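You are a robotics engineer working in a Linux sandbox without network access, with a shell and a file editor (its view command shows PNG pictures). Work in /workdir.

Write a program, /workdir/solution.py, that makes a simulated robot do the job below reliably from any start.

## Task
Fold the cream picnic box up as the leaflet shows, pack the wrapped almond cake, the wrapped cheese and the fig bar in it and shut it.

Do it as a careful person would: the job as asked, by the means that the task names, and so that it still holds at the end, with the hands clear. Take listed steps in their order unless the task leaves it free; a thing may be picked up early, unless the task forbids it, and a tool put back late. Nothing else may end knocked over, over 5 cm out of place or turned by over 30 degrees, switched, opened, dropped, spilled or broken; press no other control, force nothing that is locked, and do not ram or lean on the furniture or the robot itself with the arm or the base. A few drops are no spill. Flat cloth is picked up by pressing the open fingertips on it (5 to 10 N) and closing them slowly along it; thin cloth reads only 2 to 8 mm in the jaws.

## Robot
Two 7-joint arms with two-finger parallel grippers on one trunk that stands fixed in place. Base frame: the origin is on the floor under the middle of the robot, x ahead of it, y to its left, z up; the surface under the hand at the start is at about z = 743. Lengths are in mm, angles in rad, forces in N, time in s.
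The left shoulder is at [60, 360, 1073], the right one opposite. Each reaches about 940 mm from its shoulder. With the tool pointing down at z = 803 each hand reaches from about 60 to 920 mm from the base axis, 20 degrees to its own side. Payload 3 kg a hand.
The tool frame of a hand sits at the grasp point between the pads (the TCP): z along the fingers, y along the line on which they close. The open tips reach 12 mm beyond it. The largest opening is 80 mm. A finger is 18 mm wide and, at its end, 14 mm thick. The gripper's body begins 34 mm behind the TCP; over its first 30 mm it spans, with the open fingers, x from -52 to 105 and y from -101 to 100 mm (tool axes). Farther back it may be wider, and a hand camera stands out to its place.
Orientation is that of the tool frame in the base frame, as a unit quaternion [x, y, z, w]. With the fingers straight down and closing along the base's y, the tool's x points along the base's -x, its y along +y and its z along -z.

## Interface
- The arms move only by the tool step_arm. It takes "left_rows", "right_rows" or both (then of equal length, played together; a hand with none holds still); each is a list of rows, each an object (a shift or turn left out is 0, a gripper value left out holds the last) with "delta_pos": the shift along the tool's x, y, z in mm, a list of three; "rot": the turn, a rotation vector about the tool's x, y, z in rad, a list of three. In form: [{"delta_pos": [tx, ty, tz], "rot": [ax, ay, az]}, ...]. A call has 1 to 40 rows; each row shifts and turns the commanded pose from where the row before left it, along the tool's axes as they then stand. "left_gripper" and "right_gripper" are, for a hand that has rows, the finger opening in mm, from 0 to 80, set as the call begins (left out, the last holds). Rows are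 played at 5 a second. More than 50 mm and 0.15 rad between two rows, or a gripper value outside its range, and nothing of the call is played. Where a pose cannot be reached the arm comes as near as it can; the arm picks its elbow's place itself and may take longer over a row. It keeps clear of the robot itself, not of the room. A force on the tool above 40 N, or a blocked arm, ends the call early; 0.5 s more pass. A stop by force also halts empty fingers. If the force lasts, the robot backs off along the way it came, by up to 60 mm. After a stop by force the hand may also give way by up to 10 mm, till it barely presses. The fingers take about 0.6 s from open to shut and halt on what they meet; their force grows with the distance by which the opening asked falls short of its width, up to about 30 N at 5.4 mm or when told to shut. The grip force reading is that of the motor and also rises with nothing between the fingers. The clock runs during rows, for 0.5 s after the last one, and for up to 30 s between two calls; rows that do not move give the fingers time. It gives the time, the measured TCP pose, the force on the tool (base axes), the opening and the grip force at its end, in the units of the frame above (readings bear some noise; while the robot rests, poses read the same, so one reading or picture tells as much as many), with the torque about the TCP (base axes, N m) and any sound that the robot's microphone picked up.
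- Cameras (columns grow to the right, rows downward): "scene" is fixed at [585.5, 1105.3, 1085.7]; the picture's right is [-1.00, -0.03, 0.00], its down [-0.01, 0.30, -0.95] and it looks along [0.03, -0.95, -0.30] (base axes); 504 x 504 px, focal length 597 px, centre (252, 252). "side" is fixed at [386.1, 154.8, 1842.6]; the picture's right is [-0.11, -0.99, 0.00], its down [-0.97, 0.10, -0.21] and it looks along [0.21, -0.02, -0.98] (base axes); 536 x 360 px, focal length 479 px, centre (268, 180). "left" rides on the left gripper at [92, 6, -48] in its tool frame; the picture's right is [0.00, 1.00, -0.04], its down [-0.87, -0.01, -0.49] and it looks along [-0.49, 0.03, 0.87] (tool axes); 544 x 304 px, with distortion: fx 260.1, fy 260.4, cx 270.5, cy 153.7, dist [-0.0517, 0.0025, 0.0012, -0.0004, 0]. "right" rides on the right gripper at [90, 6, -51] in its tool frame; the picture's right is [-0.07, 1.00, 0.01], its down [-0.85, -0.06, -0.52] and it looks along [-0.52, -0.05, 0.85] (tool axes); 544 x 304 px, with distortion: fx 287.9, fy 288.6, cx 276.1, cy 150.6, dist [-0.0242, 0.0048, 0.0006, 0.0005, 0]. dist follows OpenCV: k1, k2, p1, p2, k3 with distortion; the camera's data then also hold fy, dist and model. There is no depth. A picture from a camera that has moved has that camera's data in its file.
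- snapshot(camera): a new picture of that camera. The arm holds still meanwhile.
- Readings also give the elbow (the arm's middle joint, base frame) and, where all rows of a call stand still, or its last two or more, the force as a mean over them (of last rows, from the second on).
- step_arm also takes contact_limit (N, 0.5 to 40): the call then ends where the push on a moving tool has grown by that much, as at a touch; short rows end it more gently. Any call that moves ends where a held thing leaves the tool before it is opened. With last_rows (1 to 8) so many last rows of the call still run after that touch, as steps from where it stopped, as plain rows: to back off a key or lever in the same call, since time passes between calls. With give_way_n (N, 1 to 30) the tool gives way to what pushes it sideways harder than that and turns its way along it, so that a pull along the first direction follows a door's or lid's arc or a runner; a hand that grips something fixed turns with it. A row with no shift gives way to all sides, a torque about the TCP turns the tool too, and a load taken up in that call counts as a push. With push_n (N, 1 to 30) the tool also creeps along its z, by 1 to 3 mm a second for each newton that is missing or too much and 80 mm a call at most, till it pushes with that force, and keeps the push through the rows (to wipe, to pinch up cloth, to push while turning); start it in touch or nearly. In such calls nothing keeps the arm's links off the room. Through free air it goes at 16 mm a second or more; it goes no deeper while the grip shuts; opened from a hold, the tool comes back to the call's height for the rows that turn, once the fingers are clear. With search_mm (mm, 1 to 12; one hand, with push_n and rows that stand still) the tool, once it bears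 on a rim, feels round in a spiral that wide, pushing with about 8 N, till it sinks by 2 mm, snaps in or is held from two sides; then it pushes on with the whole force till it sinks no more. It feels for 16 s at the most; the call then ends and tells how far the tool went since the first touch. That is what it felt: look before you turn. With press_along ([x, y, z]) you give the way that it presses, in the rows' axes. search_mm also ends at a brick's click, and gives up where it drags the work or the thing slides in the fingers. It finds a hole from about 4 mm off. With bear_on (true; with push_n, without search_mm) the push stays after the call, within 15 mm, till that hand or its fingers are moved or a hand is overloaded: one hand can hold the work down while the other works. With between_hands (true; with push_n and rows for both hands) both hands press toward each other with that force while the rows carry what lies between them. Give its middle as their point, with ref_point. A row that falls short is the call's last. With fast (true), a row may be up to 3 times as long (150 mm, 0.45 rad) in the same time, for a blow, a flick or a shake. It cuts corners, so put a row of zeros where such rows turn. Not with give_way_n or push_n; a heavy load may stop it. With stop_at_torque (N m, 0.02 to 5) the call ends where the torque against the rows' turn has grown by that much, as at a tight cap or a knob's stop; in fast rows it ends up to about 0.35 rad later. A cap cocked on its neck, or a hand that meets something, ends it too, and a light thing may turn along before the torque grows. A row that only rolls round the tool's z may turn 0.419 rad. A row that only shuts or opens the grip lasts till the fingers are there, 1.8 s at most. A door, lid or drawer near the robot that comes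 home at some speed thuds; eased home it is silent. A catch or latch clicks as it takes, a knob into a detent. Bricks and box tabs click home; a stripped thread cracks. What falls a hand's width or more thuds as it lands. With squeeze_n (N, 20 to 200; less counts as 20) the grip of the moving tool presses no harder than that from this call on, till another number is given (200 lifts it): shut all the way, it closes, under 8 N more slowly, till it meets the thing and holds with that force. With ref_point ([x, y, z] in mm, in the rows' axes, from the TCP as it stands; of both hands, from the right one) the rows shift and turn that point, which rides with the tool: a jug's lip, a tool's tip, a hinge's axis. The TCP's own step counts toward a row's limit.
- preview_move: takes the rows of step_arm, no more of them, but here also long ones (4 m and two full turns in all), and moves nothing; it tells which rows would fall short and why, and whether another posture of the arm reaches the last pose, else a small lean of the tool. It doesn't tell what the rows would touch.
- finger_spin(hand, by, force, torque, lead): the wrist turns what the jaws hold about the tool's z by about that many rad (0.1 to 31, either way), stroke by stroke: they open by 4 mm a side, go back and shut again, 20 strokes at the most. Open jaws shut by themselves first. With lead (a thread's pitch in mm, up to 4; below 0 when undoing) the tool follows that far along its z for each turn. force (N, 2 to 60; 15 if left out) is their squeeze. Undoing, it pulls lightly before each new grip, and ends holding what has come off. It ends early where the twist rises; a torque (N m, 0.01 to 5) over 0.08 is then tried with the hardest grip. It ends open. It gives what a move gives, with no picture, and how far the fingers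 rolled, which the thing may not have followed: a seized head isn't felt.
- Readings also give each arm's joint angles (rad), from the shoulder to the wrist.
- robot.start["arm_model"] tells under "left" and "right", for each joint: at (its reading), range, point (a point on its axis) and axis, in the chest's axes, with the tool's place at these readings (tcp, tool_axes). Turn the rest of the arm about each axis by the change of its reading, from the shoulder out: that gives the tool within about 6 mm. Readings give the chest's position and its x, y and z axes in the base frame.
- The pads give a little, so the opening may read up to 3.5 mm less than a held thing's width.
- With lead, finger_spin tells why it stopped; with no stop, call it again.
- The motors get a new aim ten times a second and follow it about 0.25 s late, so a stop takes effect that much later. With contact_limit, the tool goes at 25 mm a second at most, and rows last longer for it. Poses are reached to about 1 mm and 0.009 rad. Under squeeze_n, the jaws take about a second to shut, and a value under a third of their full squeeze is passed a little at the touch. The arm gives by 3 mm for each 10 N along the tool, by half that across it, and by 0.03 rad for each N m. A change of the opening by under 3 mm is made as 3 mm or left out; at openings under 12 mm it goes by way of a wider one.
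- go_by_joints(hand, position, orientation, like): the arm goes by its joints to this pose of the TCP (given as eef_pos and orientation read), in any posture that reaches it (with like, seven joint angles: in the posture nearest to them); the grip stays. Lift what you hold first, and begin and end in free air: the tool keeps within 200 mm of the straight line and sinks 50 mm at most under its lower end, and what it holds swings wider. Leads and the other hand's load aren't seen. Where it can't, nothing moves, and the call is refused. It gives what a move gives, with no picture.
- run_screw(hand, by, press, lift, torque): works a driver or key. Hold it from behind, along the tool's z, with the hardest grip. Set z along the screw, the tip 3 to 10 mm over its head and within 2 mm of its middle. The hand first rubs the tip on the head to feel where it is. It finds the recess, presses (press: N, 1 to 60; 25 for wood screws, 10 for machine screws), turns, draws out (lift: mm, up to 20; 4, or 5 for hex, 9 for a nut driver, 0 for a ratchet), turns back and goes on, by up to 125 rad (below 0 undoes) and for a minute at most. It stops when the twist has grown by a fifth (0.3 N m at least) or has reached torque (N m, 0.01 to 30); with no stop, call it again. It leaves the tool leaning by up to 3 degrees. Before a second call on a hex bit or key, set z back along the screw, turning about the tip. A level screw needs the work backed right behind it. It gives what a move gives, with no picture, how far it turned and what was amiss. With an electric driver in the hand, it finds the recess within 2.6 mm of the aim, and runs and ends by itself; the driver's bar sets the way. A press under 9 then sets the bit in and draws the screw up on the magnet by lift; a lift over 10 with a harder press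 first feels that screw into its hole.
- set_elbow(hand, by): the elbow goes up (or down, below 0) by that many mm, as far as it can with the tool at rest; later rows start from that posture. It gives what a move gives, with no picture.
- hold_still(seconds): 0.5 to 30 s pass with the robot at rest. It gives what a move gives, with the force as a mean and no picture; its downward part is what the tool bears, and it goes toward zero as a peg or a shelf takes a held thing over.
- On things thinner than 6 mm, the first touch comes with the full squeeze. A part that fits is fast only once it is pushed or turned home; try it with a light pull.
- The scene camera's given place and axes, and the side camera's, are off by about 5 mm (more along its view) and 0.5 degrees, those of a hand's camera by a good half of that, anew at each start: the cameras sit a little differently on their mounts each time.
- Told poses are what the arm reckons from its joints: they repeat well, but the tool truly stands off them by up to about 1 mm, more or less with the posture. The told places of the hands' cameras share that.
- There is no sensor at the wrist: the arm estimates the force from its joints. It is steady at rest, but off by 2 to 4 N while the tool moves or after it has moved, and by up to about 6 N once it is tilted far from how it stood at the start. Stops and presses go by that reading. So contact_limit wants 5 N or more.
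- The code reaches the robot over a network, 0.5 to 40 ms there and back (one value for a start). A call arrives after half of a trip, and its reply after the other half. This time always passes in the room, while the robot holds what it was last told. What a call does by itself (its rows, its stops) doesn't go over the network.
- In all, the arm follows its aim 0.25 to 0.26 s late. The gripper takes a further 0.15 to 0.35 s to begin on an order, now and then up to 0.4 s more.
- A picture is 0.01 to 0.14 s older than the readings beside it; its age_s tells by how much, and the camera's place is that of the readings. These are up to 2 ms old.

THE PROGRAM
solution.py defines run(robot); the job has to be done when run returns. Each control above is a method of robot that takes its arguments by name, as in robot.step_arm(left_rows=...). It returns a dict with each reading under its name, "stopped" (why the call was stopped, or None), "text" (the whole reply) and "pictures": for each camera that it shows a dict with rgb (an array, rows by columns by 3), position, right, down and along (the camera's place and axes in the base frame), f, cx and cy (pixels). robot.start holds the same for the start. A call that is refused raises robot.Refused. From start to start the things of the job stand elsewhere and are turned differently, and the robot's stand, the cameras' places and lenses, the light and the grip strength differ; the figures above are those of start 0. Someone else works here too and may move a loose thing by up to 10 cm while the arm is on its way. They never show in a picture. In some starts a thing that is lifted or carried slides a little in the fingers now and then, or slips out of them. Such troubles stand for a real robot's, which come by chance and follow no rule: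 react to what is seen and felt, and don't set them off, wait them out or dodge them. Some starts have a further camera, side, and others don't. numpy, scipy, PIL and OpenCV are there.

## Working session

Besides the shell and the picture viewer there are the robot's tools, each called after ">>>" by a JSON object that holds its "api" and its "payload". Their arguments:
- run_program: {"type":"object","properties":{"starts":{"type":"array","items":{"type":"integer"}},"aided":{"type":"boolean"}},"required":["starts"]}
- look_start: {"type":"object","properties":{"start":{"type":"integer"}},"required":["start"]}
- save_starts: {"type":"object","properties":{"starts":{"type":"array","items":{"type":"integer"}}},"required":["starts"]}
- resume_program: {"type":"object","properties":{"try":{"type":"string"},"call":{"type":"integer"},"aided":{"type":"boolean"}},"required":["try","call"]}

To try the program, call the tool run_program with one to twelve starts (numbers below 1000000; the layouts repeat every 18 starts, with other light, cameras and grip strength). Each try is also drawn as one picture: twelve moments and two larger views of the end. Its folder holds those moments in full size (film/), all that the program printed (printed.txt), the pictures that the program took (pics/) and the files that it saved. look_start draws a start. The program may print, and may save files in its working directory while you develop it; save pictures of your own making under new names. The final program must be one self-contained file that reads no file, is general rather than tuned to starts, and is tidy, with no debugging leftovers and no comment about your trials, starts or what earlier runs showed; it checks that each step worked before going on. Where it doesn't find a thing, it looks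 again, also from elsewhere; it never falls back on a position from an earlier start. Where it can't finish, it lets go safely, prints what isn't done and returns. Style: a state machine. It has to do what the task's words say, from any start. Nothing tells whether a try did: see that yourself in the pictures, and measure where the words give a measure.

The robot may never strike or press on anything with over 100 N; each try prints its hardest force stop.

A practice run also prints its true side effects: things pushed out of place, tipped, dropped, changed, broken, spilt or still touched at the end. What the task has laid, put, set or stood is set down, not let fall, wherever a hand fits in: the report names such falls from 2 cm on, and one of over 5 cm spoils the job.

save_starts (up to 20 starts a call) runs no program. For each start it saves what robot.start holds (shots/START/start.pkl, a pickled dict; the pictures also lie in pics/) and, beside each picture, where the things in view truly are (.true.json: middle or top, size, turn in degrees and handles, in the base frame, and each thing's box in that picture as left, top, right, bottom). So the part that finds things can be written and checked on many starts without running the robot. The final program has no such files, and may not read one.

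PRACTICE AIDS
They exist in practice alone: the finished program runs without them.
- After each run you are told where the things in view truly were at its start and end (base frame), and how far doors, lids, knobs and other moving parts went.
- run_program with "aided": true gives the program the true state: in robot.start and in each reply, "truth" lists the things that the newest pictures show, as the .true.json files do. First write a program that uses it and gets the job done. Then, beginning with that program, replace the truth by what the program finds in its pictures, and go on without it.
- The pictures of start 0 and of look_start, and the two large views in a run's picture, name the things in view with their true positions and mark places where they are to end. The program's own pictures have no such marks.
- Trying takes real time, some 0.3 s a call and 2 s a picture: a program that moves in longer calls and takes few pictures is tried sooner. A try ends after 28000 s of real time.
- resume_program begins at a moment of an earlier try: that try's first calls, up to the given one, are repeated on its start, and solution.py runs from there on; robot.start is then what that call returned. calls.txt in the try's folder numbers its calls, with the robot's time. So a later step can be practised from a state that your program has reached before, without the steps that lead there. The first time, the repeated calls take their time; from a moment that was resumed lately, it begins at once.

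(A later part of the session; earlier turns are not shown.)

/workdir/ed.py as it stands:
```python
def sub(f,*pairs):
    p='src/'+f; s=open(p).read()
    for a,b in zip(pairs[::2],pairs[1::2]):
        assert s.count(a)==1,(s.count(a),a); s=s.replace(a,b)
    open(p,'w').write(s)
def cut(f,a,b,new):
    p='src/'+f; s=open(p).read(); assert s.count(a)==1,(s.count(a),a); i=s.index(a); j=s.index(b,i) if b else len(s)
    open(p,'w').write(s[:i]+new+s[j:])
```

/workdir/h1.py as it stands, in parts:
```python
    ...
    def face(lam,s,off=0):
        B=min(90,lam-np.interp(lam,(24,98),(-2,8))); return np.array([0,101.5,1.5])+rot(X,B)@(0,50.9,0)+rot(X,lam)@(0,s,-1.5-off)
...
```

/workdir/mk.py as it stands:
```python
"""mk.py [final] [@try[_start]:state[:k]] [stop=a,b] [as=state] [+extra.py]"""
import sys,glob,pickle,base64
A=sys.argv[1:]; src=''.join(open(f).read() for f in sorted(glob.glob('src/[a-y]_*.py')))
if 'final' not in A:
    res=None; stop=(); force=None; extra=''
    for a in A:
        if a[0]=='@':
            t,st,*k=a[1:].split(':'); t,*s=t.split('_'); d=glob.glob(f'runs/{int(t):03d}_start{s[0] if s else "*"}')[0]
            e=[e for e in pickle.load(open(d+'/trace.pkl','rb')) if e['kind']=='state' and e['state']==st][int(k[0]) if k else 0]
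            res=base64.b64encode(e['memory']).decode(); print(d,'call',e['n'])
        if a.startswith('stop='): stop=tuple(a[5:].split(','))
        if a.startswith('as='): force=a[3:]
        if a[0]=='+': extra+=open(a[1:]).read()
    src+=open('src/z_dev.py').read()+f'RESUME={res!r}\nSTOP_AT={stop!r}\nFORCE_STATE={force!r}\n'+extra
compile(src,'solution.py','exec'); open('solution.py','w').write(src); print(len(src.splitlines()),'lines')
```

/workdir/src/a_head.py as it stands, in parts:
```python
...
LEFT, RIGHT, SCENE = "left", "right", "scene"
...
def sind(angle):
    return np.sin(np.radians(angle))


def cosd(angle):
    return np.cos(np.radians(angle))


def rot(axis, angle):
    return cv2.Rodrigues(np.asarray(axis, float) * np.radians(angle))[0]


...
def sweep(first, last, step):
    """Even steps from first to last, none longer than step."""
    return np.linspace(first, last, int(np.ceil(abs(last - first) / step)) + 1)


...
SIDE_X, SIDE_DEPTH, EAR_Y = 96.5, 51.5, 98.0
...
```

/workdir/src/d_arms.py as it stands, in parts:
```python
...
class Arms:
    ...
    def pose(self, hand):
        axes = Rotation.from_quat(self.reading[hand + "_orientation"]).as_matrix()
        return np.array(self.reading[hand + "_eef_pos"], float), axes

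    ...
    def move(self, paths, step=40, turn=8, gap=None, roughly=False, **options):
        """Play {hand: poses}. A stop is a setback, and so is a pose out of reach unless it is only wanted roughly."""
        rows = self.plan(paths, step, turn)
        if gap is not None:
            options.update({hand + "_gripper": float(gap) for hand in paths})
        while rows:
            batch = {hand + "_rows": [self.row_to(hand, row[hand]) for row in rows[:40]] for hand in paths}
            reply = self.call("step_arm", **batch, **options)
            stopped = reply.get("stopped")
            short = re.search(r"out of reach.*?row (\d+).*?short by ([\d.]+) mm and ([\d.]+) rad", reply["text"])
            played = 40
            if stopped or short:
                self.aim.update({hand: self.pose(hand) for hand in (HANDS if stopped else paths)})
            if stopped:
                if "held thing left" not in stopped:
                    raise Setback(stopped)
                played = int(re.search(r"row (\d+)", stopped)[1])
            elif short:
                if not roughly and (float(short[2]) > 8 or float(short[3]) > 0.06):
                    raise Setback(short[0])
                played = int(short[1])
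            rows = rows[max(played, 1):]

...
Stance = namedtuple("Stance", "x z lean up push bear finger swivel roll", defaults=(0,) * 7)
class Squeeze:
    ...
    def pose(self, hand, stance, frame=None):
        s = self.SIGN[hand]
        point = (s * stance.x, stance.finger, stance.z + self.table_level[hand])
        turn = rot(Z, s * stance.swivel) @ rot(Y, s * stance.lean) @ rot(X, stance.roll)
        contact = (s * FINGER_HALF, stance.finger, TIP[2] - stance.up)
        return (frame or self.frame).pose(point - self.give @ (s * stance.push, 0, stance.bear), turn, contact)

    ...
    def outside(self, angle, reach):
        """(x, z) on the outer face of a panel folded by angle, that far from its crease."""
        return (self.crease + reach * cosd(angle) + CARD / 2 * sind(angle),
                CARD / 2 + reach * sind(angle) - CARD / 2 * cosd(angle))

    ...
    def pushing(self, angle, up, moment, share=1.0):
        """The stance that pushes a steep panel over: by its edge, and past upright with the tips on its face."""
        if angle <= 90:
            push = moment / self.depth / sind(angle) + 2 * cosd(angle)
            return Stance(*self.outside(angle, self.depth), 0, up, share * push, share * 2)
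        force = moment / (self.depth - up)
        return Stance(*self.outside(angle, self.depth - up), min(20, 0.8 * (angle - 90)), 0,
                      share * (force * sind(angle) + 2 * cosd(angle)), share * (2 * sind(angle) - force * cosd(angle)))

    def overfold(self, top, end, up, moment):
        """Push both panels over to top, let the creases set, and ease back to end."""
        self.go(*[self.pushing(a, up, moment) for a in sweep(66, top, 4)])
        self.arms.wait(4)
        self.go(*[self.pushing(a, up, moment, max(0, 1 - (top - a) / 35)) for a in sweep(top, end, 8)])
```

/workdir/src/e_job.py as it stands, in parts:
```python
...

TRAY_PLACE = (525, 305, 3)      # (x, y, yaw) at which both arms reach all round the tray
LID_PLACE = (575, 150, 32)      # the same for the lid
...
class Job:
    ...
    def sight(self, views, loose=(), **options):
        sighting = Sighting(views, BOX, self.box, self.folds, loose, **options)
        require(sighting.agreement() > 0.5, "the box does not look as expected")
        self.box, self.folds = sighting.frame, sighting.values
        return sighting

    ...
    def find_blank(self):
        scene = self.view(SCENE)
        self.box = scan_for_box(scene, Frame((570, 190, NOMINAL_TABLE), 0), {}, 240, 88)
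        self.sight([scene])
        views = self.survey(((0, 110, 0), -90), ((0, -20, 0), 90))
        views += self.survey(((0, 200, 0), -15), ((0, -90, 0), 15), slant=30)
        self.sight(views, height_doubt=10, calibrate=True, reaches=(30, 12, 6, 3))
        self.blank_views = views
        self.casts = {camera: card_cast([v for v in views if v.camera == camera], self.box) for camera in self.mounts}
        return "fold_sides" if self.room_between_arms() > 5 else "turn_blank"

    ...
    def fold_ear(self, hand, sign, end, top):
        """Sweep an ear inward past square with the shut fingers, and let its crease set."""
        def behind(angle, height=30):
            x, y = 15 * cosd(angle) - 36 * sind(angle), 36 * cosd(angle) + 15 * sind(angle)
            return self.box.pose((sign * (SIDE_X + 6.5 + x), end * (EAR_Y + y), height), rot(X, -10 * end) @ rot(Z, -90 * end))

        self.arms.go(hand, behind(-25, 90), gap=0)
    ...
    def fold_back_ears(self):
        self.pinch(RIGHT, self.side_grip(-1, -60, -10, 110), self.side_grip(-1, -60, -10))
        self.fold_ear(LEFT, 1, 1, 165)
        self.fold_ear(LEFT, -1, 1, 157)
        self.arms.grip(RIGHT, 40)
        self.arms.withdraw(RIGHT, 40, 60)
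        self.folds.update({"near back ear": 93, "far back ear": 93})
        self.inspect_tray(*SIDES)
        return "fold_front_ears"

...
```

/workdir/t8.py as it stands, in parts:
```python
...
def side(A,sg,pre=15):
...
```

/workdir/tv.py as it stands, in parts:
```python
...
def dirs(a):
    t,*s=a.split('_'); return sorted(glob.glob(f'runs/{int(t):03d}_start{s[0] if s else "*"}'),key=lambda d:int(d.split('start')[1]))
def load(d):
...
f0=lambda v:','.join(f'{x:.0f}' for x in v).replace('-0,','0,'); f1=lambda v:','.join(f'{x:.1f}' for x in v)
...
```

View /workdir/v/a.png

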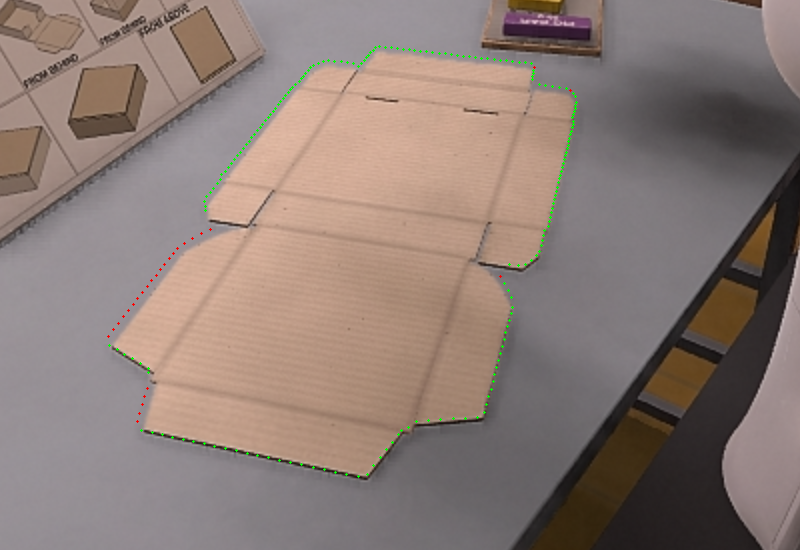

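```bash
cd /workdir
cat > t.py <<'E'
from ed import *
sub('d_arms.py',
'''        """Play {hand: poses}. A stop is a setback, and so is a pose out of reach unless it is only wanted roughly."""''',
'''        """Play {hand: poses}. A stop is a setback, and so is a pose out of reach unless it is only wanted roughly.

        Rows are relative, so the aim drifts; it is reckoned anew after rough moves, which end in free air."""''',
'''            if stopped or short:
''','''            if stopped or short or roughly:
''',
'''        """The stance that pushes a steep panel over: by its edge, and past upright with the tips on its face."""
        if angle <= 90:
            push = moment / self.depth / sind(angle) + 2 * cosd(angle)
            return Stance(*self.outside(angle, self.depth), 0, up, share * push, share * 2)
        force = moment / (self.depth - up)
        return Stance(*self.outside(angle, self.depth - up), min(20, 0.8 * (angle - 90)), 0,
                      share * (force * sind(angle) + 2 * cosd(angle)), share * (2 * sind(angle) - force * cosd(angle)))
''','''        """The stance that pushes a steep panel over: by its edge, and past upright with the tips on its face.

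        It also presses toward the crease, so that the table keeps the box from sliding to one side."""
        reach, up = (self.depth, up) if angle <= 90 else (self.depth - up, 0)
        across, along = share * moment / reach, share * 6
        return Stance(*self.outside(angle, reach), np.clip(0.8 * (angle - 90), 0, 20), up,
                      across * sind(angle) + along * cosd(angle), along * sind(angle) - across * cosd(angle))
''',
'sweep(66, top, 4)','sweep(65, top, 2.2)')
sub('e_job.py','TRAY_PLACE = (525, 305, 3)','TRAY_PLACE = (500, 305, 3)',
'self.sight([scene])\n','self.sight([scene], height_doubt=10)\n',
'''            return self.box.pose((sign * (SIDE_X + 6.5 + x), end * (EAR_Y + y), height), rot(X, -10 * end) @ rot(Z, -90 * end))
''','''            yaw = np.interp(angle, (-25, 60), (20, 90)) if sign > 0 else 90      # narrow on the leaflet's side
            return self.box.pose((sign * (SIDE_X + 6.5 + x), end * (EAR_Y + y), height), rot(X, -10 * end) @ rot(Z, -yaw * end))
''','self.fold_ear(LEFT, 1, 1, 165)','self.fold_ear(LEFT, 1, 1, 170)')
E
python3 t.py; python3 mk.py; cat > mv.py <<'E'
"""mv.py try: things that moved before they were touched"""
from tv import *
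for d in dirs(sys.argv[1]):
    T=load(d); P={}; o=[]; st=''
    for e in T:
        if e['kind']=='state': st=e['state']
        if e['kind']!='call': continue
        for x in e['last'].get('truth') or []:
            k=x['name']
            if 'centre' not in x or k.startswith('cream picnic box '): continue
            c=np.array(x['centre']); near=min(np.linalg.norm(c-e['last'][h+'_eef_pos']) for h in ('left','right'))
            if k in P and np.linalg.norm(c-P[k])>6 and near>25 and not (k=='cream picnic box' and st in('fold_sides','fold_back','fold_wings','raise_front','turn_blank') and e['n']>19): o.append(f"{e['n']} {st} {k[-6:]} {f0(P[k])}>{f0(c)} hand {near:.0f};")
            P[k]=c
    print(d[5:],*o)
E
python3 mv.py 56; python3 mv.py 55
```

```text
1124 linesTraceback (most recent call last):
  File "/workdir/mv.py", line 11, in <module>
    c=np.array(x['centre']); near=min(np.linalg.norm(c-e['last'][h+'_eef_pos']) for h in ('left','right'))
                                  ~~~^^^^^^^^^^^^^^^^^^^^^^^^^^^^^^^^^^^^^^^^^^^^^^^^^^^^^^^^^^^^^^^^^^^^^
  File "/workdir/mv.py", line 11, in <genexpr>
    c=np.array(x['centre']); near=min(np.linalg.norm(c-e['last'][h+'_eef_pos']) for h in ('left','right'))
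                                                       ~~~~~~~~~^^^^^^^^^^^^^^
KeyError: 'left_eef_pos'
Traceback (most recent call last):
  File "/workdir/mv.py", line 11, in <module>
    c=np.array(x['centre']); near=min(np.linalg.norm(c-e['last'][h+'_eef_pos']) for h in ('left','right'))
                                  ~~~^^^^^^^^^^^^^^^^^^^^^^^^^^^^^^^^^^^^^^^^^^^^^^^^^^^^^^^^^^^^^^^^^^^^^
  File "/workdir/mv.py", line 11, in <genexpr>
    c=np.array(x['centre']); near=min(np.linalg.norm(c-e['last'][h+'_eef_pos']) for h in ('left','right'))
                                                       ~~~~~~~~~^^^^^^^^^^^^^^
KeyError: 'left_eef_pos'
```

>>> {"api": "run_program", "payload": {"starts": [111,112,113,116,121,125], "aided": true}}

```text
start 111: the program ran to its end; ended at 592 s after 343 calls; force stops 0; side effects: none; picture: runs/058_start111/film.png
truly, at the start (base frame, mm): cream picnic box middle [482.0, 213.0, 741.0], turned 6.0 degrees; wrapped almond cake middle [440.0, -116.0, 760.0], turned -125.0 degrees; cream picnic box inside top [482.0, 214.0, 742.0], turned 6.0 degrees; wrapped cheese middle [520.0, -169.0, 758.0], turned -46.0 degrees; fig bar middle [561.0, -233.0, 757.0], turned -134.0 degrees; cream picnic box right side middle [603.0, 225.0, 741.0], turned to 0.0 degrees (shut 90.0, open 0.0); cream picnic box right back ear middle [590.0, 351.0, 741.0], turned to 0.0 degrees (shut 90.0, open 0.0); cream picnic box back wall middle [469.0, 339.0, 741.0], turned to -0.0 degrees (shut 90.0, open 0.0); cream picnic box right front ear middle [616.0, 98.0, 741.0], turned to -0.0 degrees (shut 90.0, open 0.0); picnic box leaflet middle [819.0, 355.0, 872.0], turned -70.0 degrees; cream picnic box front wall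 middle [495.0, 86.0, 741.0], turned to -0.0 degrees (shut 90.0, open 0.0); picnic serving board middle [510.0, -172.0, 744.0], turned 50.0 degrees; cream picnic box wall top middle [498.0, 57.0, 741.0], turned to -0.0 degrees (shut 90.0, open 0.0); cream picnic box left side middle [360.0, 200.0, 741.0], turned to 0.0 degrees (shut 90.0, open 0.0); cream picnic box right lid wing middle [568.0, 475.0, 741.0], turned to 0.0 degrees (shut 90.0, open 0.0); cream picnic box left back ear middle [348.0, 326.0, 741.0], turned to 0.0 degrees (shut 90.0, open 0.0)
truly, at the end (base frame, mm): cream picnic box middle [577.0, 151.0, 741.0], turned 33.0 degrees; wrapped almond cake middle [531.0, 159.0, 753.0], turned -57.0 degrees; cream picnic box inside top [576.0, 152.0, 742.0], turned 33.0 degrees; wrapped cheese middle [593.0, 198.0, 751.0], turned 122.0 degrees; cream picnic box wall top middle [630.0, 68.0, 792.0], turned to 79.4 degrees (shut 90.0, open 0.0); cream picnic box back wall middle [521.0, 237.0, 766.0], turned to 87.6 degrees (shut 90.0, open 0.0); cream picnic box front wall middle [631.0, 65.0, 766.0], turned to 89.5 degrees (shut 90.0, open 0.0); cream picnic box inner wall middle [628.0, 71.0, 768.0], turned to 99.6 degrees (shut 90.0, open 0.0); cream picnic box lid flap middle [625.0, 75.0, 769.0], turned to 86.8 degrees (shut 90.0, open 0.0); cream picnic box left back ear middle [466.0, 197.0, 766.0], turned to 89.7 degrees (shut 90.0, open 0.0); cream picnic box left front ear middle [573.0, 32.0, 766.0], turned to 89.6 degrees (shut 90.0, open 0.0); cream picnic box right back ear middle [581.0, 270.0, 766.0], turned to 89.7 degrees (shut 90.0, open 0.0); cream picnic box right front ear middle [687.0, 104.0, 766.0], turned to 89.6 degrees (shut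 90.0, open 0.0); cream picnic box lid middle [573.0, 157.0, 791.0], turned to 92.9 degrees (shut 90.0, open 0.0); cream picnic box left lid wing middle [496.0, 104.0, 770.0], turned to 87.9 degrees (shut 90.0, open 0.0); cream picnic box right lid wing middle [653.0, 204.0, 770.0], turned to 88.6 degrees (shut 90.0, open 0.0)
truly, parts that move: cream picnic box right side turns from 90 (shut) to 0 (open) degrees: 0 at the start, 0 to 129 on the way, 89.3 at the end; cream picnic box right back ear turns from 90 (shut) to 0 (open) degrees: 0 at the start, 0 to 159.6 on the way, 89.7 at the end; cream picnic box back wall turns from 90 (shut) to 0 (open) degrees: -0 at the start, -1.2 to 90.5 on the way, 87.6 at the end; cream picnic box right front ear turns from 90 (shut) to 0 (open) degrees: -0 at the start, -0 to 129.5 on the way, 89.6 at the end; cream picnic box front wall turns from 90 (shut) to 0 (open) degrees: -0 at the start, -0 to 90.9 on the way, 89.5 at the end; cream picnic box wall top turns from 90 (shut) to 0 (open) degrees: -0 at the start, -0 to 97.7 on the way, 79.4 at the end; cream picnic box left side turns from 90 (shut) to 0 (open) degrees: 0 at the start, 0 to 135.2 on the way, 89.3 at the end; cream picnic box right lid wing turns from 90 (shut) to 0 (open) degrees: 0 at the start, 0 to 153.7 on the way, 88.6 at the end

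start 112: the program ran to its end; ended at 63 s after 35 calls; force stops 0; side effects: none; picture: runs/058_start112/film.png
truly, at the start (base frame, mm): cream picnic box middle [516.0, 189.0, 735.0], turned 22.0 degrees; wrapped almond cake middle [623.0, -272.0, 755.0], turned 115.0 degrees; cream picnic box inside top [515.0, 191.0, 737.0], turned 22.0 degrees; wrapped cheese middle [594.0, -185.0, 754.0], turned 20.0 degrees; fig bar middle [540.0, -117.0, 754.0], turned 28.0 degrees; picnic serving board middle [586.0, -198.0, 739.0], turned -153.0 degrees; cream picnic box right side middle [629.0, 236.0, 735.0], turned to 0.0 degrees (shut 90.0, open 0.0); picnic box leaflet middle [830.0, 338.0, 866.0], turned -78.0 degrees; cream picnic box right back ear middle [581.0, 353.0, 735.0], turned to 0.0 degrees (shut 90.0, open 0.0); cream picnic box right front ear middle [677.0, 118.0, 735.0], turned to -0.0 degrees (shut 90.0, open 0.0); cream picnic box back wall middle [467.0, 307.0, 735.0], turned to -0.0 degrees (shut 90.0, open 0.0); cream picnic box inner wall middle [586.0, 19.0, 735.0], turned to 0.0 degrees (shut 90.0, open 0.0); cream picnic box front wall middle [564.0, 72.0, 735.0], turned to -0.0 degrees (shut 90.0, open 0.0); cream picnic box wall top middle [575.0, 45.0, 735.0], turned to -0.0 degrees (shut 90.0, open 0.0); cream picnic box left side middle [403.0, 143.0, 735.0], turned to 0.0 degrees (shut 90.0, open 0.0); cream picnic box right lid wing middle [524.0, 466.0, 735.0], turned to 0.0 degrees (shut 90.0, open 0.0)
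truly, at the end (base frame, mm): cream picnic box middle [501.0, 271.0, 735.0], turned 9.0 degrees; wrapped almond cake middle [623.0, -272.0, 755.0], turned 115.0 degrees; cream picnic box inside top [500.0, 273.0, 737.0], turned 9.0 degrees; wrapped cheese middle [594.0, -185.0, 754.0], turned 20.0 degrees; fig bar middle [540.0, -117.0, 754.0], turned 28.0 degrees; cream picnic box left side middle [380.0, 253.0, 735.0], turned to -0.0 degrees (shut 90.0, open 0.0); cream picnic box left front ear middle [400.0, 127.0, 736.0], turned to 0.7 degrees (shut 90.0, open 0.0); cream picnic box front wall middle [520.0, 146.0, 735.0], turned to 0.1 degrees (shut 90.0, open 0.0); cream picnic box wall top middle [525.0, 117.0, 735.0], turned to 0.0 degrees (shut 90.0, open 0.0); cream picnic box inner wall middle [529.0, 89.0, 735.0], turned to 0.0 degrees (shut 90.0, open 0.0); cream picnic box left back ear middle [360.0, 378.0, 735.0], turned to 0.0 degrees (shut 90.0, open 0.0); cream picnic box lid middle [462.0, 518.0, 735.0], turned to 0.0 degrees (shut 90.0, open 0.0); cream picnic box back wall middle [481.0, 397.0, 735.0], turned to -0.0 degrees (shut 90.0, open 0.0); cream picnic box right lid wing middle [572.0, 538.0, 735.0], turned to 0.0 degrees (shut 90.0, open 0.0); cream picnic box right side middle [621.0, 290.0, 735.0], turned to -0.0 degrees (shut 90.0, open 0.0); cream picnic box right front ear middle [641.0, 164.0, 735.0], turned to 0.0 degrees (shut 90.0, open 0.0)
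truly, parts that move: cream picnic box right side turns from 90 (shut) to 0 (open) degrees: 0 at the start, 0 to 0.1 on the way, -0 at the end; cream picnic box right back ear turns from 90 (shut) to 0 (open) degrees: 0 at the start, 0 to 0 on the way, 0 at the end; cream picnic box right front ear turns from 90 (shut) to 0 (open) degrees: -0 at the start, -0 to -0 on the way, 0 at the end; cream picnic box back wall turns from 90 (shut) to 0 (open) degrees: -0 at the start, -1 to -0 on the way, -0 at the end; cream picnic box inner wall turns from 90 (shut) to 0 (open) degrees: 0 at the start, 0 to 0 on the way, 0 at the end; cream picnic box front wall turns from 90 (shut) to 0 (open) degrees: -0 at the start, -0 to 0.1 on the way, 0.1 at the end; cream picnic box wall top turns from 90 (shut) to 0 (open) degrees: -0 at the start, -0 to -0 on the way, 0 at the end; cream picnic box left side turns from 90 (shut) to 0 (open) degrees: 0 at the start, 0 to 0 on the way, -0 at the end

start 113: the program ran to its end; ended at 628 s after 371 calls; force stops 0; side effects: none; picture: runs/058_start113/film.png
truly, at the start (base frame, mm): cream picnic box middle [572.0, 84.0, 740.0], turned 5.0 degrees; wrapped almond cake middle [694.0, -378.0, 759.0], turned 104.0 degrees; cream picnic box inside top [572.0, 85.0, 741.0], turned 5.0 degrees; wrapped cheese middle [599.0, -372.0, 758.0], turned -83.0 degrees; fig bar middle [537.0, -355.0, 758.0], turned 90.0 degrees; cream picnic box left side middle [450.0, 73.0, 740.0], turned to 0.0 degrees (shut 90.0, open 0.0); cream picnic box left front ear middle [462.0, -54.0, 740.0], turned to -0.0 degrees (shut 90.0, open 0.0); cream picnic box front wall middle [583.0, -43.0, 740.0], turned to -0.0 degrees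 (shut 90.0, open 0.0); cream picnic box left back ear middle [439.0, 199.0, 740.0], turned to 0.0 degrees (shut 90.0, open 0.0); cream picnic box wall top middle [586.0, -72.0, 740.0], turned to -0.0 degrees (shut 90.0, open 0.0); cream picnic box back wall middle [561.0, 210.0, 740.0], turned to -0.0 degrees (shut 90.0, open 0.0); cream picnic box inner wall middle [588.0, -100.0, 740.0], turned to 0.0 degrees (shut 90.0, open 0.0); picnic serving board middle [618.0, -367.0, 744.0], turned -88.0 degrees; cream picnic box right side middle [694.0, 94.0, 740.0], turned to 0.0 degrees (shut 90.0, open 0.0); cream picnic box right front ear middle [705.0, -33.0, 740.0], turned to -0.0 degrees (shut 90.0, open 0.0); cream picnic box right back ear middle [682.0, 220.0, 740.0], turned to 0.0 degrees (shut 90.0, open 0.0)
truly, at the end (base frame, mm): cream picnic box middle [578.0, 146.0, 740.0], turned 32.0 degrees; wrapped almond cake middle [531.0, 153.0, 752.0], turned 122.0 degrees; cream picnic box inside top [577.0, 147.0, 741.0], turned 32.0 degrees; wrapped cheese middle [593.0, 191.0, 750.0], turned -58.0 degrees; fig bar middle [602.0, 106.0, 750.0], turned 32.0 degrees; cream picnic box wall top middle [631.0, 63.0, 792.0], turned to 80.4 degrees (shut 90.0, open 0.0); cream picnic box back wall middle [523.0, 233.0, 766.0], turned to 87.5 degrees (shut 90.0, open 0.0); cream picnic box front wall middle [632.0, 60.0, 766.0], turned to 89.5 degrees (shut 90.0, open 0.0); cream picnic box inner wall middle [628.0, 66.0, 767.0], turned to 98.7 degrees (shut 90.0, open 0.0); cream picnic box left back ear middle [467.0, 192.0, 766.0], turned to 89.6 degrees (shut 90.0, open 0.0); cream picnic box lid flap middle [626.0, 70.0, 768.0], turned to 86.8 degrees (shut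 90.0, open 0.0); cream picnic box right front ear middle [687.0, 99.0, 766.0], turned to 89.6 degrees (shut 90.0, open 0.0); cream picnic box left front ear middle [573.0, 27.0, 766.0], turned to 89.6 degrees (shut 90.0, open 0.0); cream picnic box right back ear middle [583.0, 266.0, 766.0], turned to 89.5 degrees (shut 90.0, open 0.0); cream picnic box lid middle [574.0, 152.0, 790.0], turned to 92.9 degrees (shut 90.0, open 0.0); cream picnic box left lid wing middle [497.0, 99.0, 770.0], turned to 87.9 degrees (shut 90.0, open 0.0)
truly, parts that move: cream picnic box left side turns from 90 (shut) to 0 (open) degrees: 0 at the start, 0 to 133.3 on the way, 89.3 at the end; cream picnic box left front ear turns from 90 (shut) to 0 (open) degrees: -0 at the start, -0.3 to 124.6 on the way, 89.6 at the end; cream picnic box front wall turns from 90 (shut) to 0 (open) degrees: -0 at the start, -0.2 to 90.6 on the way, 89.5 at the end; cream picnic box left back ear turns from 90 (shut) to 0 (open) degrees: 0 at the start, 0 to 159 on the way, 89.6 at the end; cream picnic box wall top turns from 90 (shut) to 0 (open) degrees: -0 at the start, -0 to 97.7 on the way, 80.4 at the end; cream picnic box back wall turns from 90 (shut) to 0 (open) degrees: -0 at the start, -1.2 to 90.5 on the way, 87.5 at the end; cream picnic box inner wall turns from 90 (shut) to 0 (open) degrees: 0 at the start, 0 to 112.6 on the way, 98.7 at the end; cream picnic box right side turns from 90 (shut) to 0 (open) degrees: 0 at the start, 0 to 130.5 on the way, 89.3 at the end

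start 116: the program ran to its end; ended at 313 s after 143 calls; force stops 1, the hardest at 42 N; side effects: wj box right dust is still touched; wj box left dust is still touched; picture: runs/058_start116/film.png
truly, at the start (base frame, mm): cream picnic box middle [568.0, 99.0, 734.0], turned 54.0 degrees; wrapped almond cake middle [467.0, -218.0, 755.0], turned 70.0 degrees; cream picnic box inside top [567.0, 100.0, 735.0], turned 54.0 degrees; wrapped cheese middle [536.0, -253.0, 753.0], turned 157.0 degrees; fig bar middle [605.0, -256.0, 752.0], turned 101.0 degrees; cream picnic box back wall middle [466.0, 175.0, 734.0], turned to -0.0 degrees (shut 90.0, open 0.0); cream picnic box right side middle [641.0, 197.0, 734.0], turned to 0.0 degrees (shut 90.0, open 0.0); cream picnic box right back ear middle [539.0, 272.0, 734.0], turned to 0.0 degrees (shut 90.0, open 0.0); picnic serving board middle [543.0, -235.0, 738.0], turned 91.0 degrees; cream picnic box left side middle [495.0, 1.0, 734.0], turned to 0.0 degrees (shut 90.0, open 0.0); cream picnic box left back ear middle [393.0, 76.0, 734.0], turned to 0.0 degrees (shut 90.0, open 0.0); cream picnic box front wall middle [670.0, 23.0, 734.0], turned to -0.0 degrees (shut 90.0, open 0.0); cream picnic box lid middle [367.0, 247.0, 734.0], turned to 0.0 degrees (shut 90.0, open 0.0); cream picnic box right front ear middle [743.0, 121.0, 734.0], turned to -0.0 degrees (shut 90.0, open 0.0); cream picnic box right lid wing middle [431.0, 339.0, 734.0], turned to 0.0 degrees (shut 90.0, open 0.0); cream picnic box wall top middle [693.0, 6.0, 734.0], turned to -0.0 degrees (shut 90.0, open 0.0)
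truly, at the end (base frame, mm): cream picnic box middle [588.0, 162.0, 744.0], turned 32.0 degrees; wrapped almond cake middle [467.0, -218.0, 755.0], turned 70.0 degrees; cream picnic box inside top [587.0, 164.0, 745.0], turned 32.0 degrees; wrapped cheese middle [536.0, -253.0, 753.0], turned 157.0 degrees; fig bar middle [605.0, -256.0, 752.0], turned 101.0 degrees; cream picnic box right lid wing middle [535.0, 427.0, 765.0], turned to -82.7 degrees (shut 90.0, open 0.0); cream picnic box left lid wing middle [360.0, 315.0, 763.0], turned to -2.1 degrees (shut 90.0, open 0.0); cream picnic box lid middle [457.0, 370.0, 774.0], turned to 6.3 degrees (shut 90.0, open 0.0); cream picnic box right back ear middle [605.0, 321.0, 779.0], turned to -8.1 degrees (shut 90.0, open 0.0); cream picnic box lid flap middle [400.0, 456.0, 816.0], turned to 49.5 degrees (shut 90.0, open 0.0); cream picnic box back wall middle [522.0, 270.0, 747.0], turned to 7.8 degrees (shut 90.0, open 0.0); cream picnic box left back ear middle [478.0, 207.0, 763.0], turned to 94.0 degrees (shut 90.0, open 0.0); cream picnic box right side middle [668.0, 211.0, 779.0], turned to 89.1 degrees (shut 90.0, open 0.0); cream picnic box left side middle [504.0, 110.0, 759.0], turned to 88.9 degrees (shut 90.0, open 0.0); cream picnic box right front ear middle [695.0, 112.0, 776.0], turned to 89.6 degrees (shut 90.0, open 0.0); cream picnic box left front ear middle [580.0, 42.0, 763.0], turned to 89.6 degrees (shut 90.0, open 0.0)
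truly, parts that move: cream picnic box back wall turns from 90 (shut) to 0 (open) degrees: -0 at the start, -8.2 to 9.5 on the way, 7.8 at the end; cream picnic box right side turns from 90 (shut) to 0 (open) degrees: 0 at the start, 0 to 126.9 on the way, 89.1 at the end; cream picnic box right back ear turns from 90 (shut) to 0 (open) degrees: 0 at the start, -8.5 to 13 on the way, -8.1 at the end; cream picnic box left side turns from 90 (shut) to 0 (open) degrees: 0 at the start, 0 to 143.2 on the way, 88.9 at the end; cream picnic box left back ear turns from 90 (shut) to 0 (open) degrees: 0 at the start, -15.8 to 162.8 on the way, 94 at the end; cream picnic box front wall turns from 90 (shut) to 0 (open) degrees: -0 at the start, -0 to 90.6 on the way, 89.5 at the end; cream picnic box lid turns from 90 (shut) to 0 (open) degrees: 0 at the start, -1.6 to 73.9 on the way, 6.3 at the end; cream picnic box right front ear turns from 90 (shut) to 0 (open) degrees: -0 at the start, -1.2 to 130.1 on the way, 89.6 at the end

start 121: the program ran to its end; ended at 109 s after 53 calls; force stops 0; side effects: none; picture: runs/058_start121/film.png
truly, at the start (base frame, mm): cream picnic box middle [675.0, 242.0, 738.0], turned 18.0 degrees; wrapped almond cake middle [669.0, -98.0, 759.0], turned -37.0 degrees; cream picnic box inside top [675.0, 244.0, 740.0], turned 18.0 degrees; wrapped cheese middle [644.0, -168.0, 757.0], turned 147.0 degrees; fig bar middle [592.0, -244.0, 757.0], turned -28.0 degrees; cream picnic box left back ear middle [521.0, 326.0, 738.0], turned to 0.0 degrees (shut 90.0, open 0.0); cream picnic box left side middle [559.0, 205.0, 738.0], turned to 0.0 degrees (shut 90.0, open 0.0); cream picnic box back wall middle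 [637.0, 364.0, 738.0], turned to -0.0 degrees (shut 90.0, open 0.0); picnic serving board middle [650.0, -179.0, 743.0], turned -32.0 degrees; cream picnic box left lid wing middle [492.0, 450.0, 738.0], turned to 0.0 degrees (shut 90.0, open 0.0); cream picnic box lid middle [600.0, 480.0, 738.0], turned to 0.0 degrees (shut 90.0, open 0.0); cream picnic box left front ear middle [597.0, 84.0, 738.0], turned to -0.0 degrees (shut 90.0, open 0.0); cream picnic box right back ear middle [754.0, 400.0, 738.0], turned to 0.0 degrees (shut 90.0, open 0.0); cream picnic box front wall middle [714.0, 121.0, 738.0], turned to -0.0 degrees (shut 90.0, open 0.0); cream picnic box right side middle [792.0, 279.0, 738.0], turned to 0.0 degrees (shut 90.0, open 0.0); cream picnic box wall top middle [722.0, 93.0, 738.0], turned to -0.0 degrees (shut 90.0, open 0.0)
truly, at the end (base frame, mm): cream picnic box middle [483.0, 306.0, 739.0], turned 3.0 degrees; wrapped almond cake middle [669.0, -98.0, 759.0], turned -37.0 degrees; cream picnic box inside top [483.0, 308.0, 740.0], turned 3.0 degrees; wrapped cheese middle [644.0, -168.0, 757.0], turned 147.0 degrees; fig bar middle [592.0, -244.0, 757.0], turned -28.0 degrees; cream picnic box right side middle [602.0, 312.0, 751.0], turned to 30.4 degrees (shut 90.0, open 0.0); cream picnic box right back ear middle [596.0, 439.0, 751.0], turned to -1.5 degrees (shut 90.0, open 0.0); cream picnic box back wall middle [477.0, 434.0, 739.0], turned to 0.0 degrees (shut 90.0, open 0.0); cream picnic box left back ear middle [406.0, 399.0, 769.0], turned to 93.6 degrees (shut 90.0, open 0.0); cream picnic box right front ear middle [608.0, 185.0, 751.0], turned to -0.0 degrees (shut 90.0, open 0.0); cream picnic box right lid wing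 middle [583.0, 564.0, 739.0], turned to 0.0 degrees (shut 90.0, open 0.0); cream picnic box inner wall middle [492.0, 122.0, 739.0], turned to -0.0 degrees (shut 90.0, open 0.0); cream picnic box wall top middle [491.0, 150.0, 739.0], turned to -0.0 degrees (shut 90.0, open 0.0); cream picnic box front wall middle [489.0, 179.0, 739.0], turned to 0.3 degrees (shut 90.0, open 0.0); cream picnic box left side middle [382.0, 302.0, 764.0], turned to 80.1 degrees (shut 90.0, open 0.0); cream picnic box lid middle [471.0, 555.0, 738.0], turned to -0.0 degrees (shut 90.0, open 0.0)
truly, parts that move: cream picnic box left back ear turns from 90 (shut) to 0 (open) degrees: 0 at the start, -35.1 to 161.7 on the way, 93.6 at the end; cream picnic box left side turns from 90 (shut) to 0 (open) degrees: 0 at the start, 0 to 150.2 on the way, 80.1 at the end; cream picnic box back wall turns from 90 (shut) to 0 (open) degrees: -0 at the start, -1.4 to 1.5 on the way, 0 at the end; cream picnic box left lid wing turns from 90 (shut) to 0 (open) degrees: 0 at the start, 0 to 0.4 on the way, 0.4 at the end; cream picnic box lid turns from 90 (shut) to 0 (open) degrees: 0 at the start, 0 to 0 on the way, -0 at the end; cream picnic box left front ear turns from 90 (shut) to 0 (open) degrees: -0 at the start, -34.6 to -0 on the way, -14.3 at the end; cream picnic box right back ear turns from 90 (shut) to 0 (open) degrees: 0 at the start, -1.5 to 1.3 on the way, -1.5 at the end; cream picnic box front wall turns from 90 (shut) to 0 (open) degrees: -0 at the start, -0 to 0.8 on the way, 0.3 at the end

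start 125: the program ran to its end; ended at 598 s after 347 calls; force stops 0; side effects: none; picture: runs/058_start125/film.png
truly, at the start (base frame, mm): cream picnic box middle [499.0, 102.0, 745.0], turned 29.0 degrees; wrapped almond cake middle [771.0, -287.0, 766.0], turned 87.0 degrees; cream picnic box inside top [498.0, 103.0, 747.0], turned 29.0 degrees; wrapped cheese middle [701.0, -257.0, 764.0], turned 98.0 degrees; fig bar middle [628.0, -272.0, 764.0], turned 82.0 degrees; cream picnic box right side middle [606.0, 161.0, 745.0], turned to 0.0 degrees (shut 90.0, open 0.0); cream picnic box right back ear middle [544.0, 272.0, 745.0], turned to 0.0 degrees (shut 90.0, open 0.0); cream picnic box back wall middle [437.0, 213.0, 745.0], turned to -0.0 degrees (shut 90.0, open 0.0); cream picnic box right front ear middle [668.0, 50.0, 745.0], turned to -0.0 degrees (shut 90.0, open 0.0); cream picnic box right lid wing middle [474.0, 377.0, 745.0], turned to 0.0 degrees (shut 90.0, open 0.0); picnic box leaflet middle [855.0, 137.0, 876.0], turned -88.0 degrees; picnic serving board middle [689.0, -265.0, 749.0], turned -102.0 degrees; cream picnic box front wall middle [561.0, -9.0, 745.0], turned to -0.0 degrees (shut 90.0, open 0.0); cream picnic box lid middle [377.0, 319.0, 745.0], turned to 0.0 degrees (shut 90.0, open 0.0); cream picnic box wall top middle [575.0, -35.0, 745.0], turned to -0.0 degrees (shut 90.0, open 0.0); cream picnic box left side middle [392.0, 42.0, 745.0], turned to 0.0 degrees (shut 90.0, open 0.0)
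truly, at the end (base frame, mm): cream picnic box middle [578.0, 146.0, 745.0], turned 33.0 degrees; cream picnic box inside top [577.0, 147.0, 747.0], turned 33.0 degrees; wrapped cheese middle [593.0, 191.0, 755.0], turned 123.0 degrees; fig bar middle [603.0, 107.0, 755.0], turned 33.0 degrees; cream picnic box wall top middle [631.0, 63.0, 797.0], turned to 80.1 degrees (shut 90.0, open 0.0); cream picnic box back wall middle [522.0, 232.0, 771.0], turned to 87.6 degrees (shut 90.0, open 0.0); cream picnic box front wall middle [633.0, 60.0, 771.0], turned to 89.5 degrees (shut 90.0, open 0.0); cream picnic box inner wall middle [629.0, 66.0, 772.0], turned to 99.0 degrees (shut 90.0, open 0.0); cream picnic box lid flap middle [627.0, 70.0, 772.0], turned to 86.5 degrees (shut 90.0, open 0.0); cream picnic box right front ear middle [688.0, 100.0, 771.0], turned to 89.6 degrees (shut 90.0, open 0.0); cream picnic box right back ear middle [581.0, 265.0, 771.0], turned to 89.7 degrees (shut 90.0, open 0.0); cream picnic box left front ear middle [575.0, 26.0, 771.0], turned to 89.6 degrees (shut 90.0, open 0.0); cream picnic box left back ear middle [467.0, 191.0, 771.0], turned to 89.7 degrees (shut 90.0, open 0.0); cream picnic box lid middle [574.0, 152.0, 795.0], turned to 93.3 degrees (shut 90.0, open 0.0); picnic box leaflet middle [855.0, 137.0, 876.0], turned -88.0 degrees; cream picnic box right lid wing middle [653.0, 199.0, 774.0], turned to 88.9 degrees (shut 90.0, open 0.0)
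truly, parts that move: cream picnic box right side turns from 90 (shut) to 0 (open) degrees: 0 at the start, 0 to 134.1 on the way, 89.4 at the end; cream picnic box right back ear turns from 90 (shut) to 0 (open) degrees: 0 at the start, 0 to 159.8 on the way, 89.7 at the end; cream picnic box back wall turns from 90 (shut) to 0 (open) degrees: -0 at the start, -0.9 to 90.5 on the way, 87.6 at the end; cream picnic box right front ear turns from 90 (shut) to 0 (open) degrees: -0 at the start, -0.3 to 131.8 on the way, 89.6 at the end; cream picnic box right lid wing turns from 90 (shut) to 0 (open) degrees: 0 at the start, 0 to 154.1 on the way, 88.9 at the end; cream picnic box front wall turns from 90 (shut) to 0 (open) degrees: -0 at the start, -0.2 to 91.2 on the way, 89.5 at the end; cream picnic box lid turns from 90 (shut) to 0 (open) degrees: 0 at the start, -5.6 to 93.3 on the way, 93.3 at the end; cream picnic box wall top turns from 90 (shut) to 0 (open) degrees: -0 at the start, -0 to 98.2 on the way, 80.1 at the end
```

```bash
cd /workdir && python3 tv.py 58 -q; python3 mv.py 58
```

```text
058_start111 |find_blank@0 |fold_sides@9 |fold_back_ears@34 |fold_front_ears@51 |raise_front@67 |roll_front@80 |lock_front@93 [100 heard: click, click] |fold_back@108 |fold_wings@132 |find_food@150 |pick_food@165 |place_food@200 |find_food@205 |pick_food@216 |place_food@248 |find_food@253 |pick_food@264 |place_food@311 |shut_lid@316 END L=89 R=89 LF=90 RF=90 LB=90 RB=90 F=90 T=79 I=100 B=88 Lid=93 LW=88 RW=89 Fl=87 cake(-34,32,14) cheese(39,31,12) fig(-2,-45,11)
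058_start112 |find_blank@0 |fold_sides@9 |fold_back_ears@32 <<SETBACK the right hand has missed the card>> END  cake(37,-556,22) cheese(22,-465,21) fig(-21,-390,21)
058_start113 |find_blank@0 |fold_sides@9 |fold_back_ears@35 |fold_front_ears@52 |raise_front@68 |roll_front@81 |lock_front@94 [99 heard: click, click] |fold_back@109 |fold_wings@133 F30 |find_food@151 |pick_food@168 |place_food@223 |find_food@228 |pick_food@239 |place_food@268 |find_food@273 |pick_food@286 |place_food@339 |shut_lid@344 END L=89 R=89 LF=90 RF=90 LB=90 RB=90 F=90 T=80 I=99 B=88 Lid=93 LW=88 RW=89 Fl=87 cake(-36,31,14) cheese(37,30,12) fig(-1,-47,12)
058_start116 |find_blank@0 |fold_sides@9 |fold_back_ears@35 |fold_front_ears@52 |raise_front@68 |roll_front@81 |lock_front@94 [95 STOP row 3 (right hand): the held thing left the tool] [99 heard: click, click] |fold_back@109 |fold_wings@133 [143 STOP row 9 (left hand): the force on the tool passed its limit at 42 N ] <<SETBACK stopped in row 9 (left hand): the force on the tool passed its limit at 42 N (the readings are from after the stop); the commanded pose is now the measured one>> END L=89 R=89 LF=90 RF=90 LB=94 RB=-8 F=90 T=81 I=98 B=8 Lid=6 LW=-2 RW=-83 Fl=50 cake(-302,-261,13) cheese(-261,-327,11) fig(-204,-365,10)
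058_start121 |find_blank@0 |fold_sides@9 |fold_back_ears@33 |fold_front_ears@50 <<SETBACK the left hand has missed the card>> END L=80 R=30 LF=-14 LB=94 RB=-2 cake(166,-413,22) cheese(138,-482,20) fig(82,-555,20)
058_start125 |find_blank@0 |fold_sides@9 F30 |fold_back_ears@34 |fold_front_ears@51 |raise_front@67 |roll_front@80 |lock_front@93 [94 STOP row 3 (right hand): the held thing left the tool] [98 heard: click, click] |fold_back@108 |fold_wings@132 F32 |find_food@150 |pick_food@163 |place_food@207 |find_food@212 |pick_food@223 |place_food@248 |find_food@253 |pick_food@264 |place_food@315 |shut_lid@320 END L=89 R=89 LF=90 RF=90 LB=90 RB=90 F=90 T=80 I=99 B=88 Lid=93 LW=90 RW=89 Fl=86 cake(-30,28,14) cheese(38,30,12) fig(0,-46,12)Traceback (most recent call last):
  File "/workdir/mv.py", line 11, in <module>
    c=np.array(x['centre']); near=min(np.linalg.norm(c-e['last'][h+'_eef_pos']) for h in ('left','right'))
                                  ~~~^^^^^^^^^^^^^^^^^^^^^^^^^^^^^^^^^^^^^^^^^^^^^^^^^^^^^^^^^^^^^^^^^^^^^
  File "/workdir/mv.py", line 11, in <genexpr>
    c=np.array(x['centre']); near=min(np.linalg.norm(c-e['last'][h+'_eef_pos']) for h in ('left','right'))
                                                       ~~~~~~~~~^^^^^^^^^^^^^^
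KeyError: 'left_eef_pos'
```

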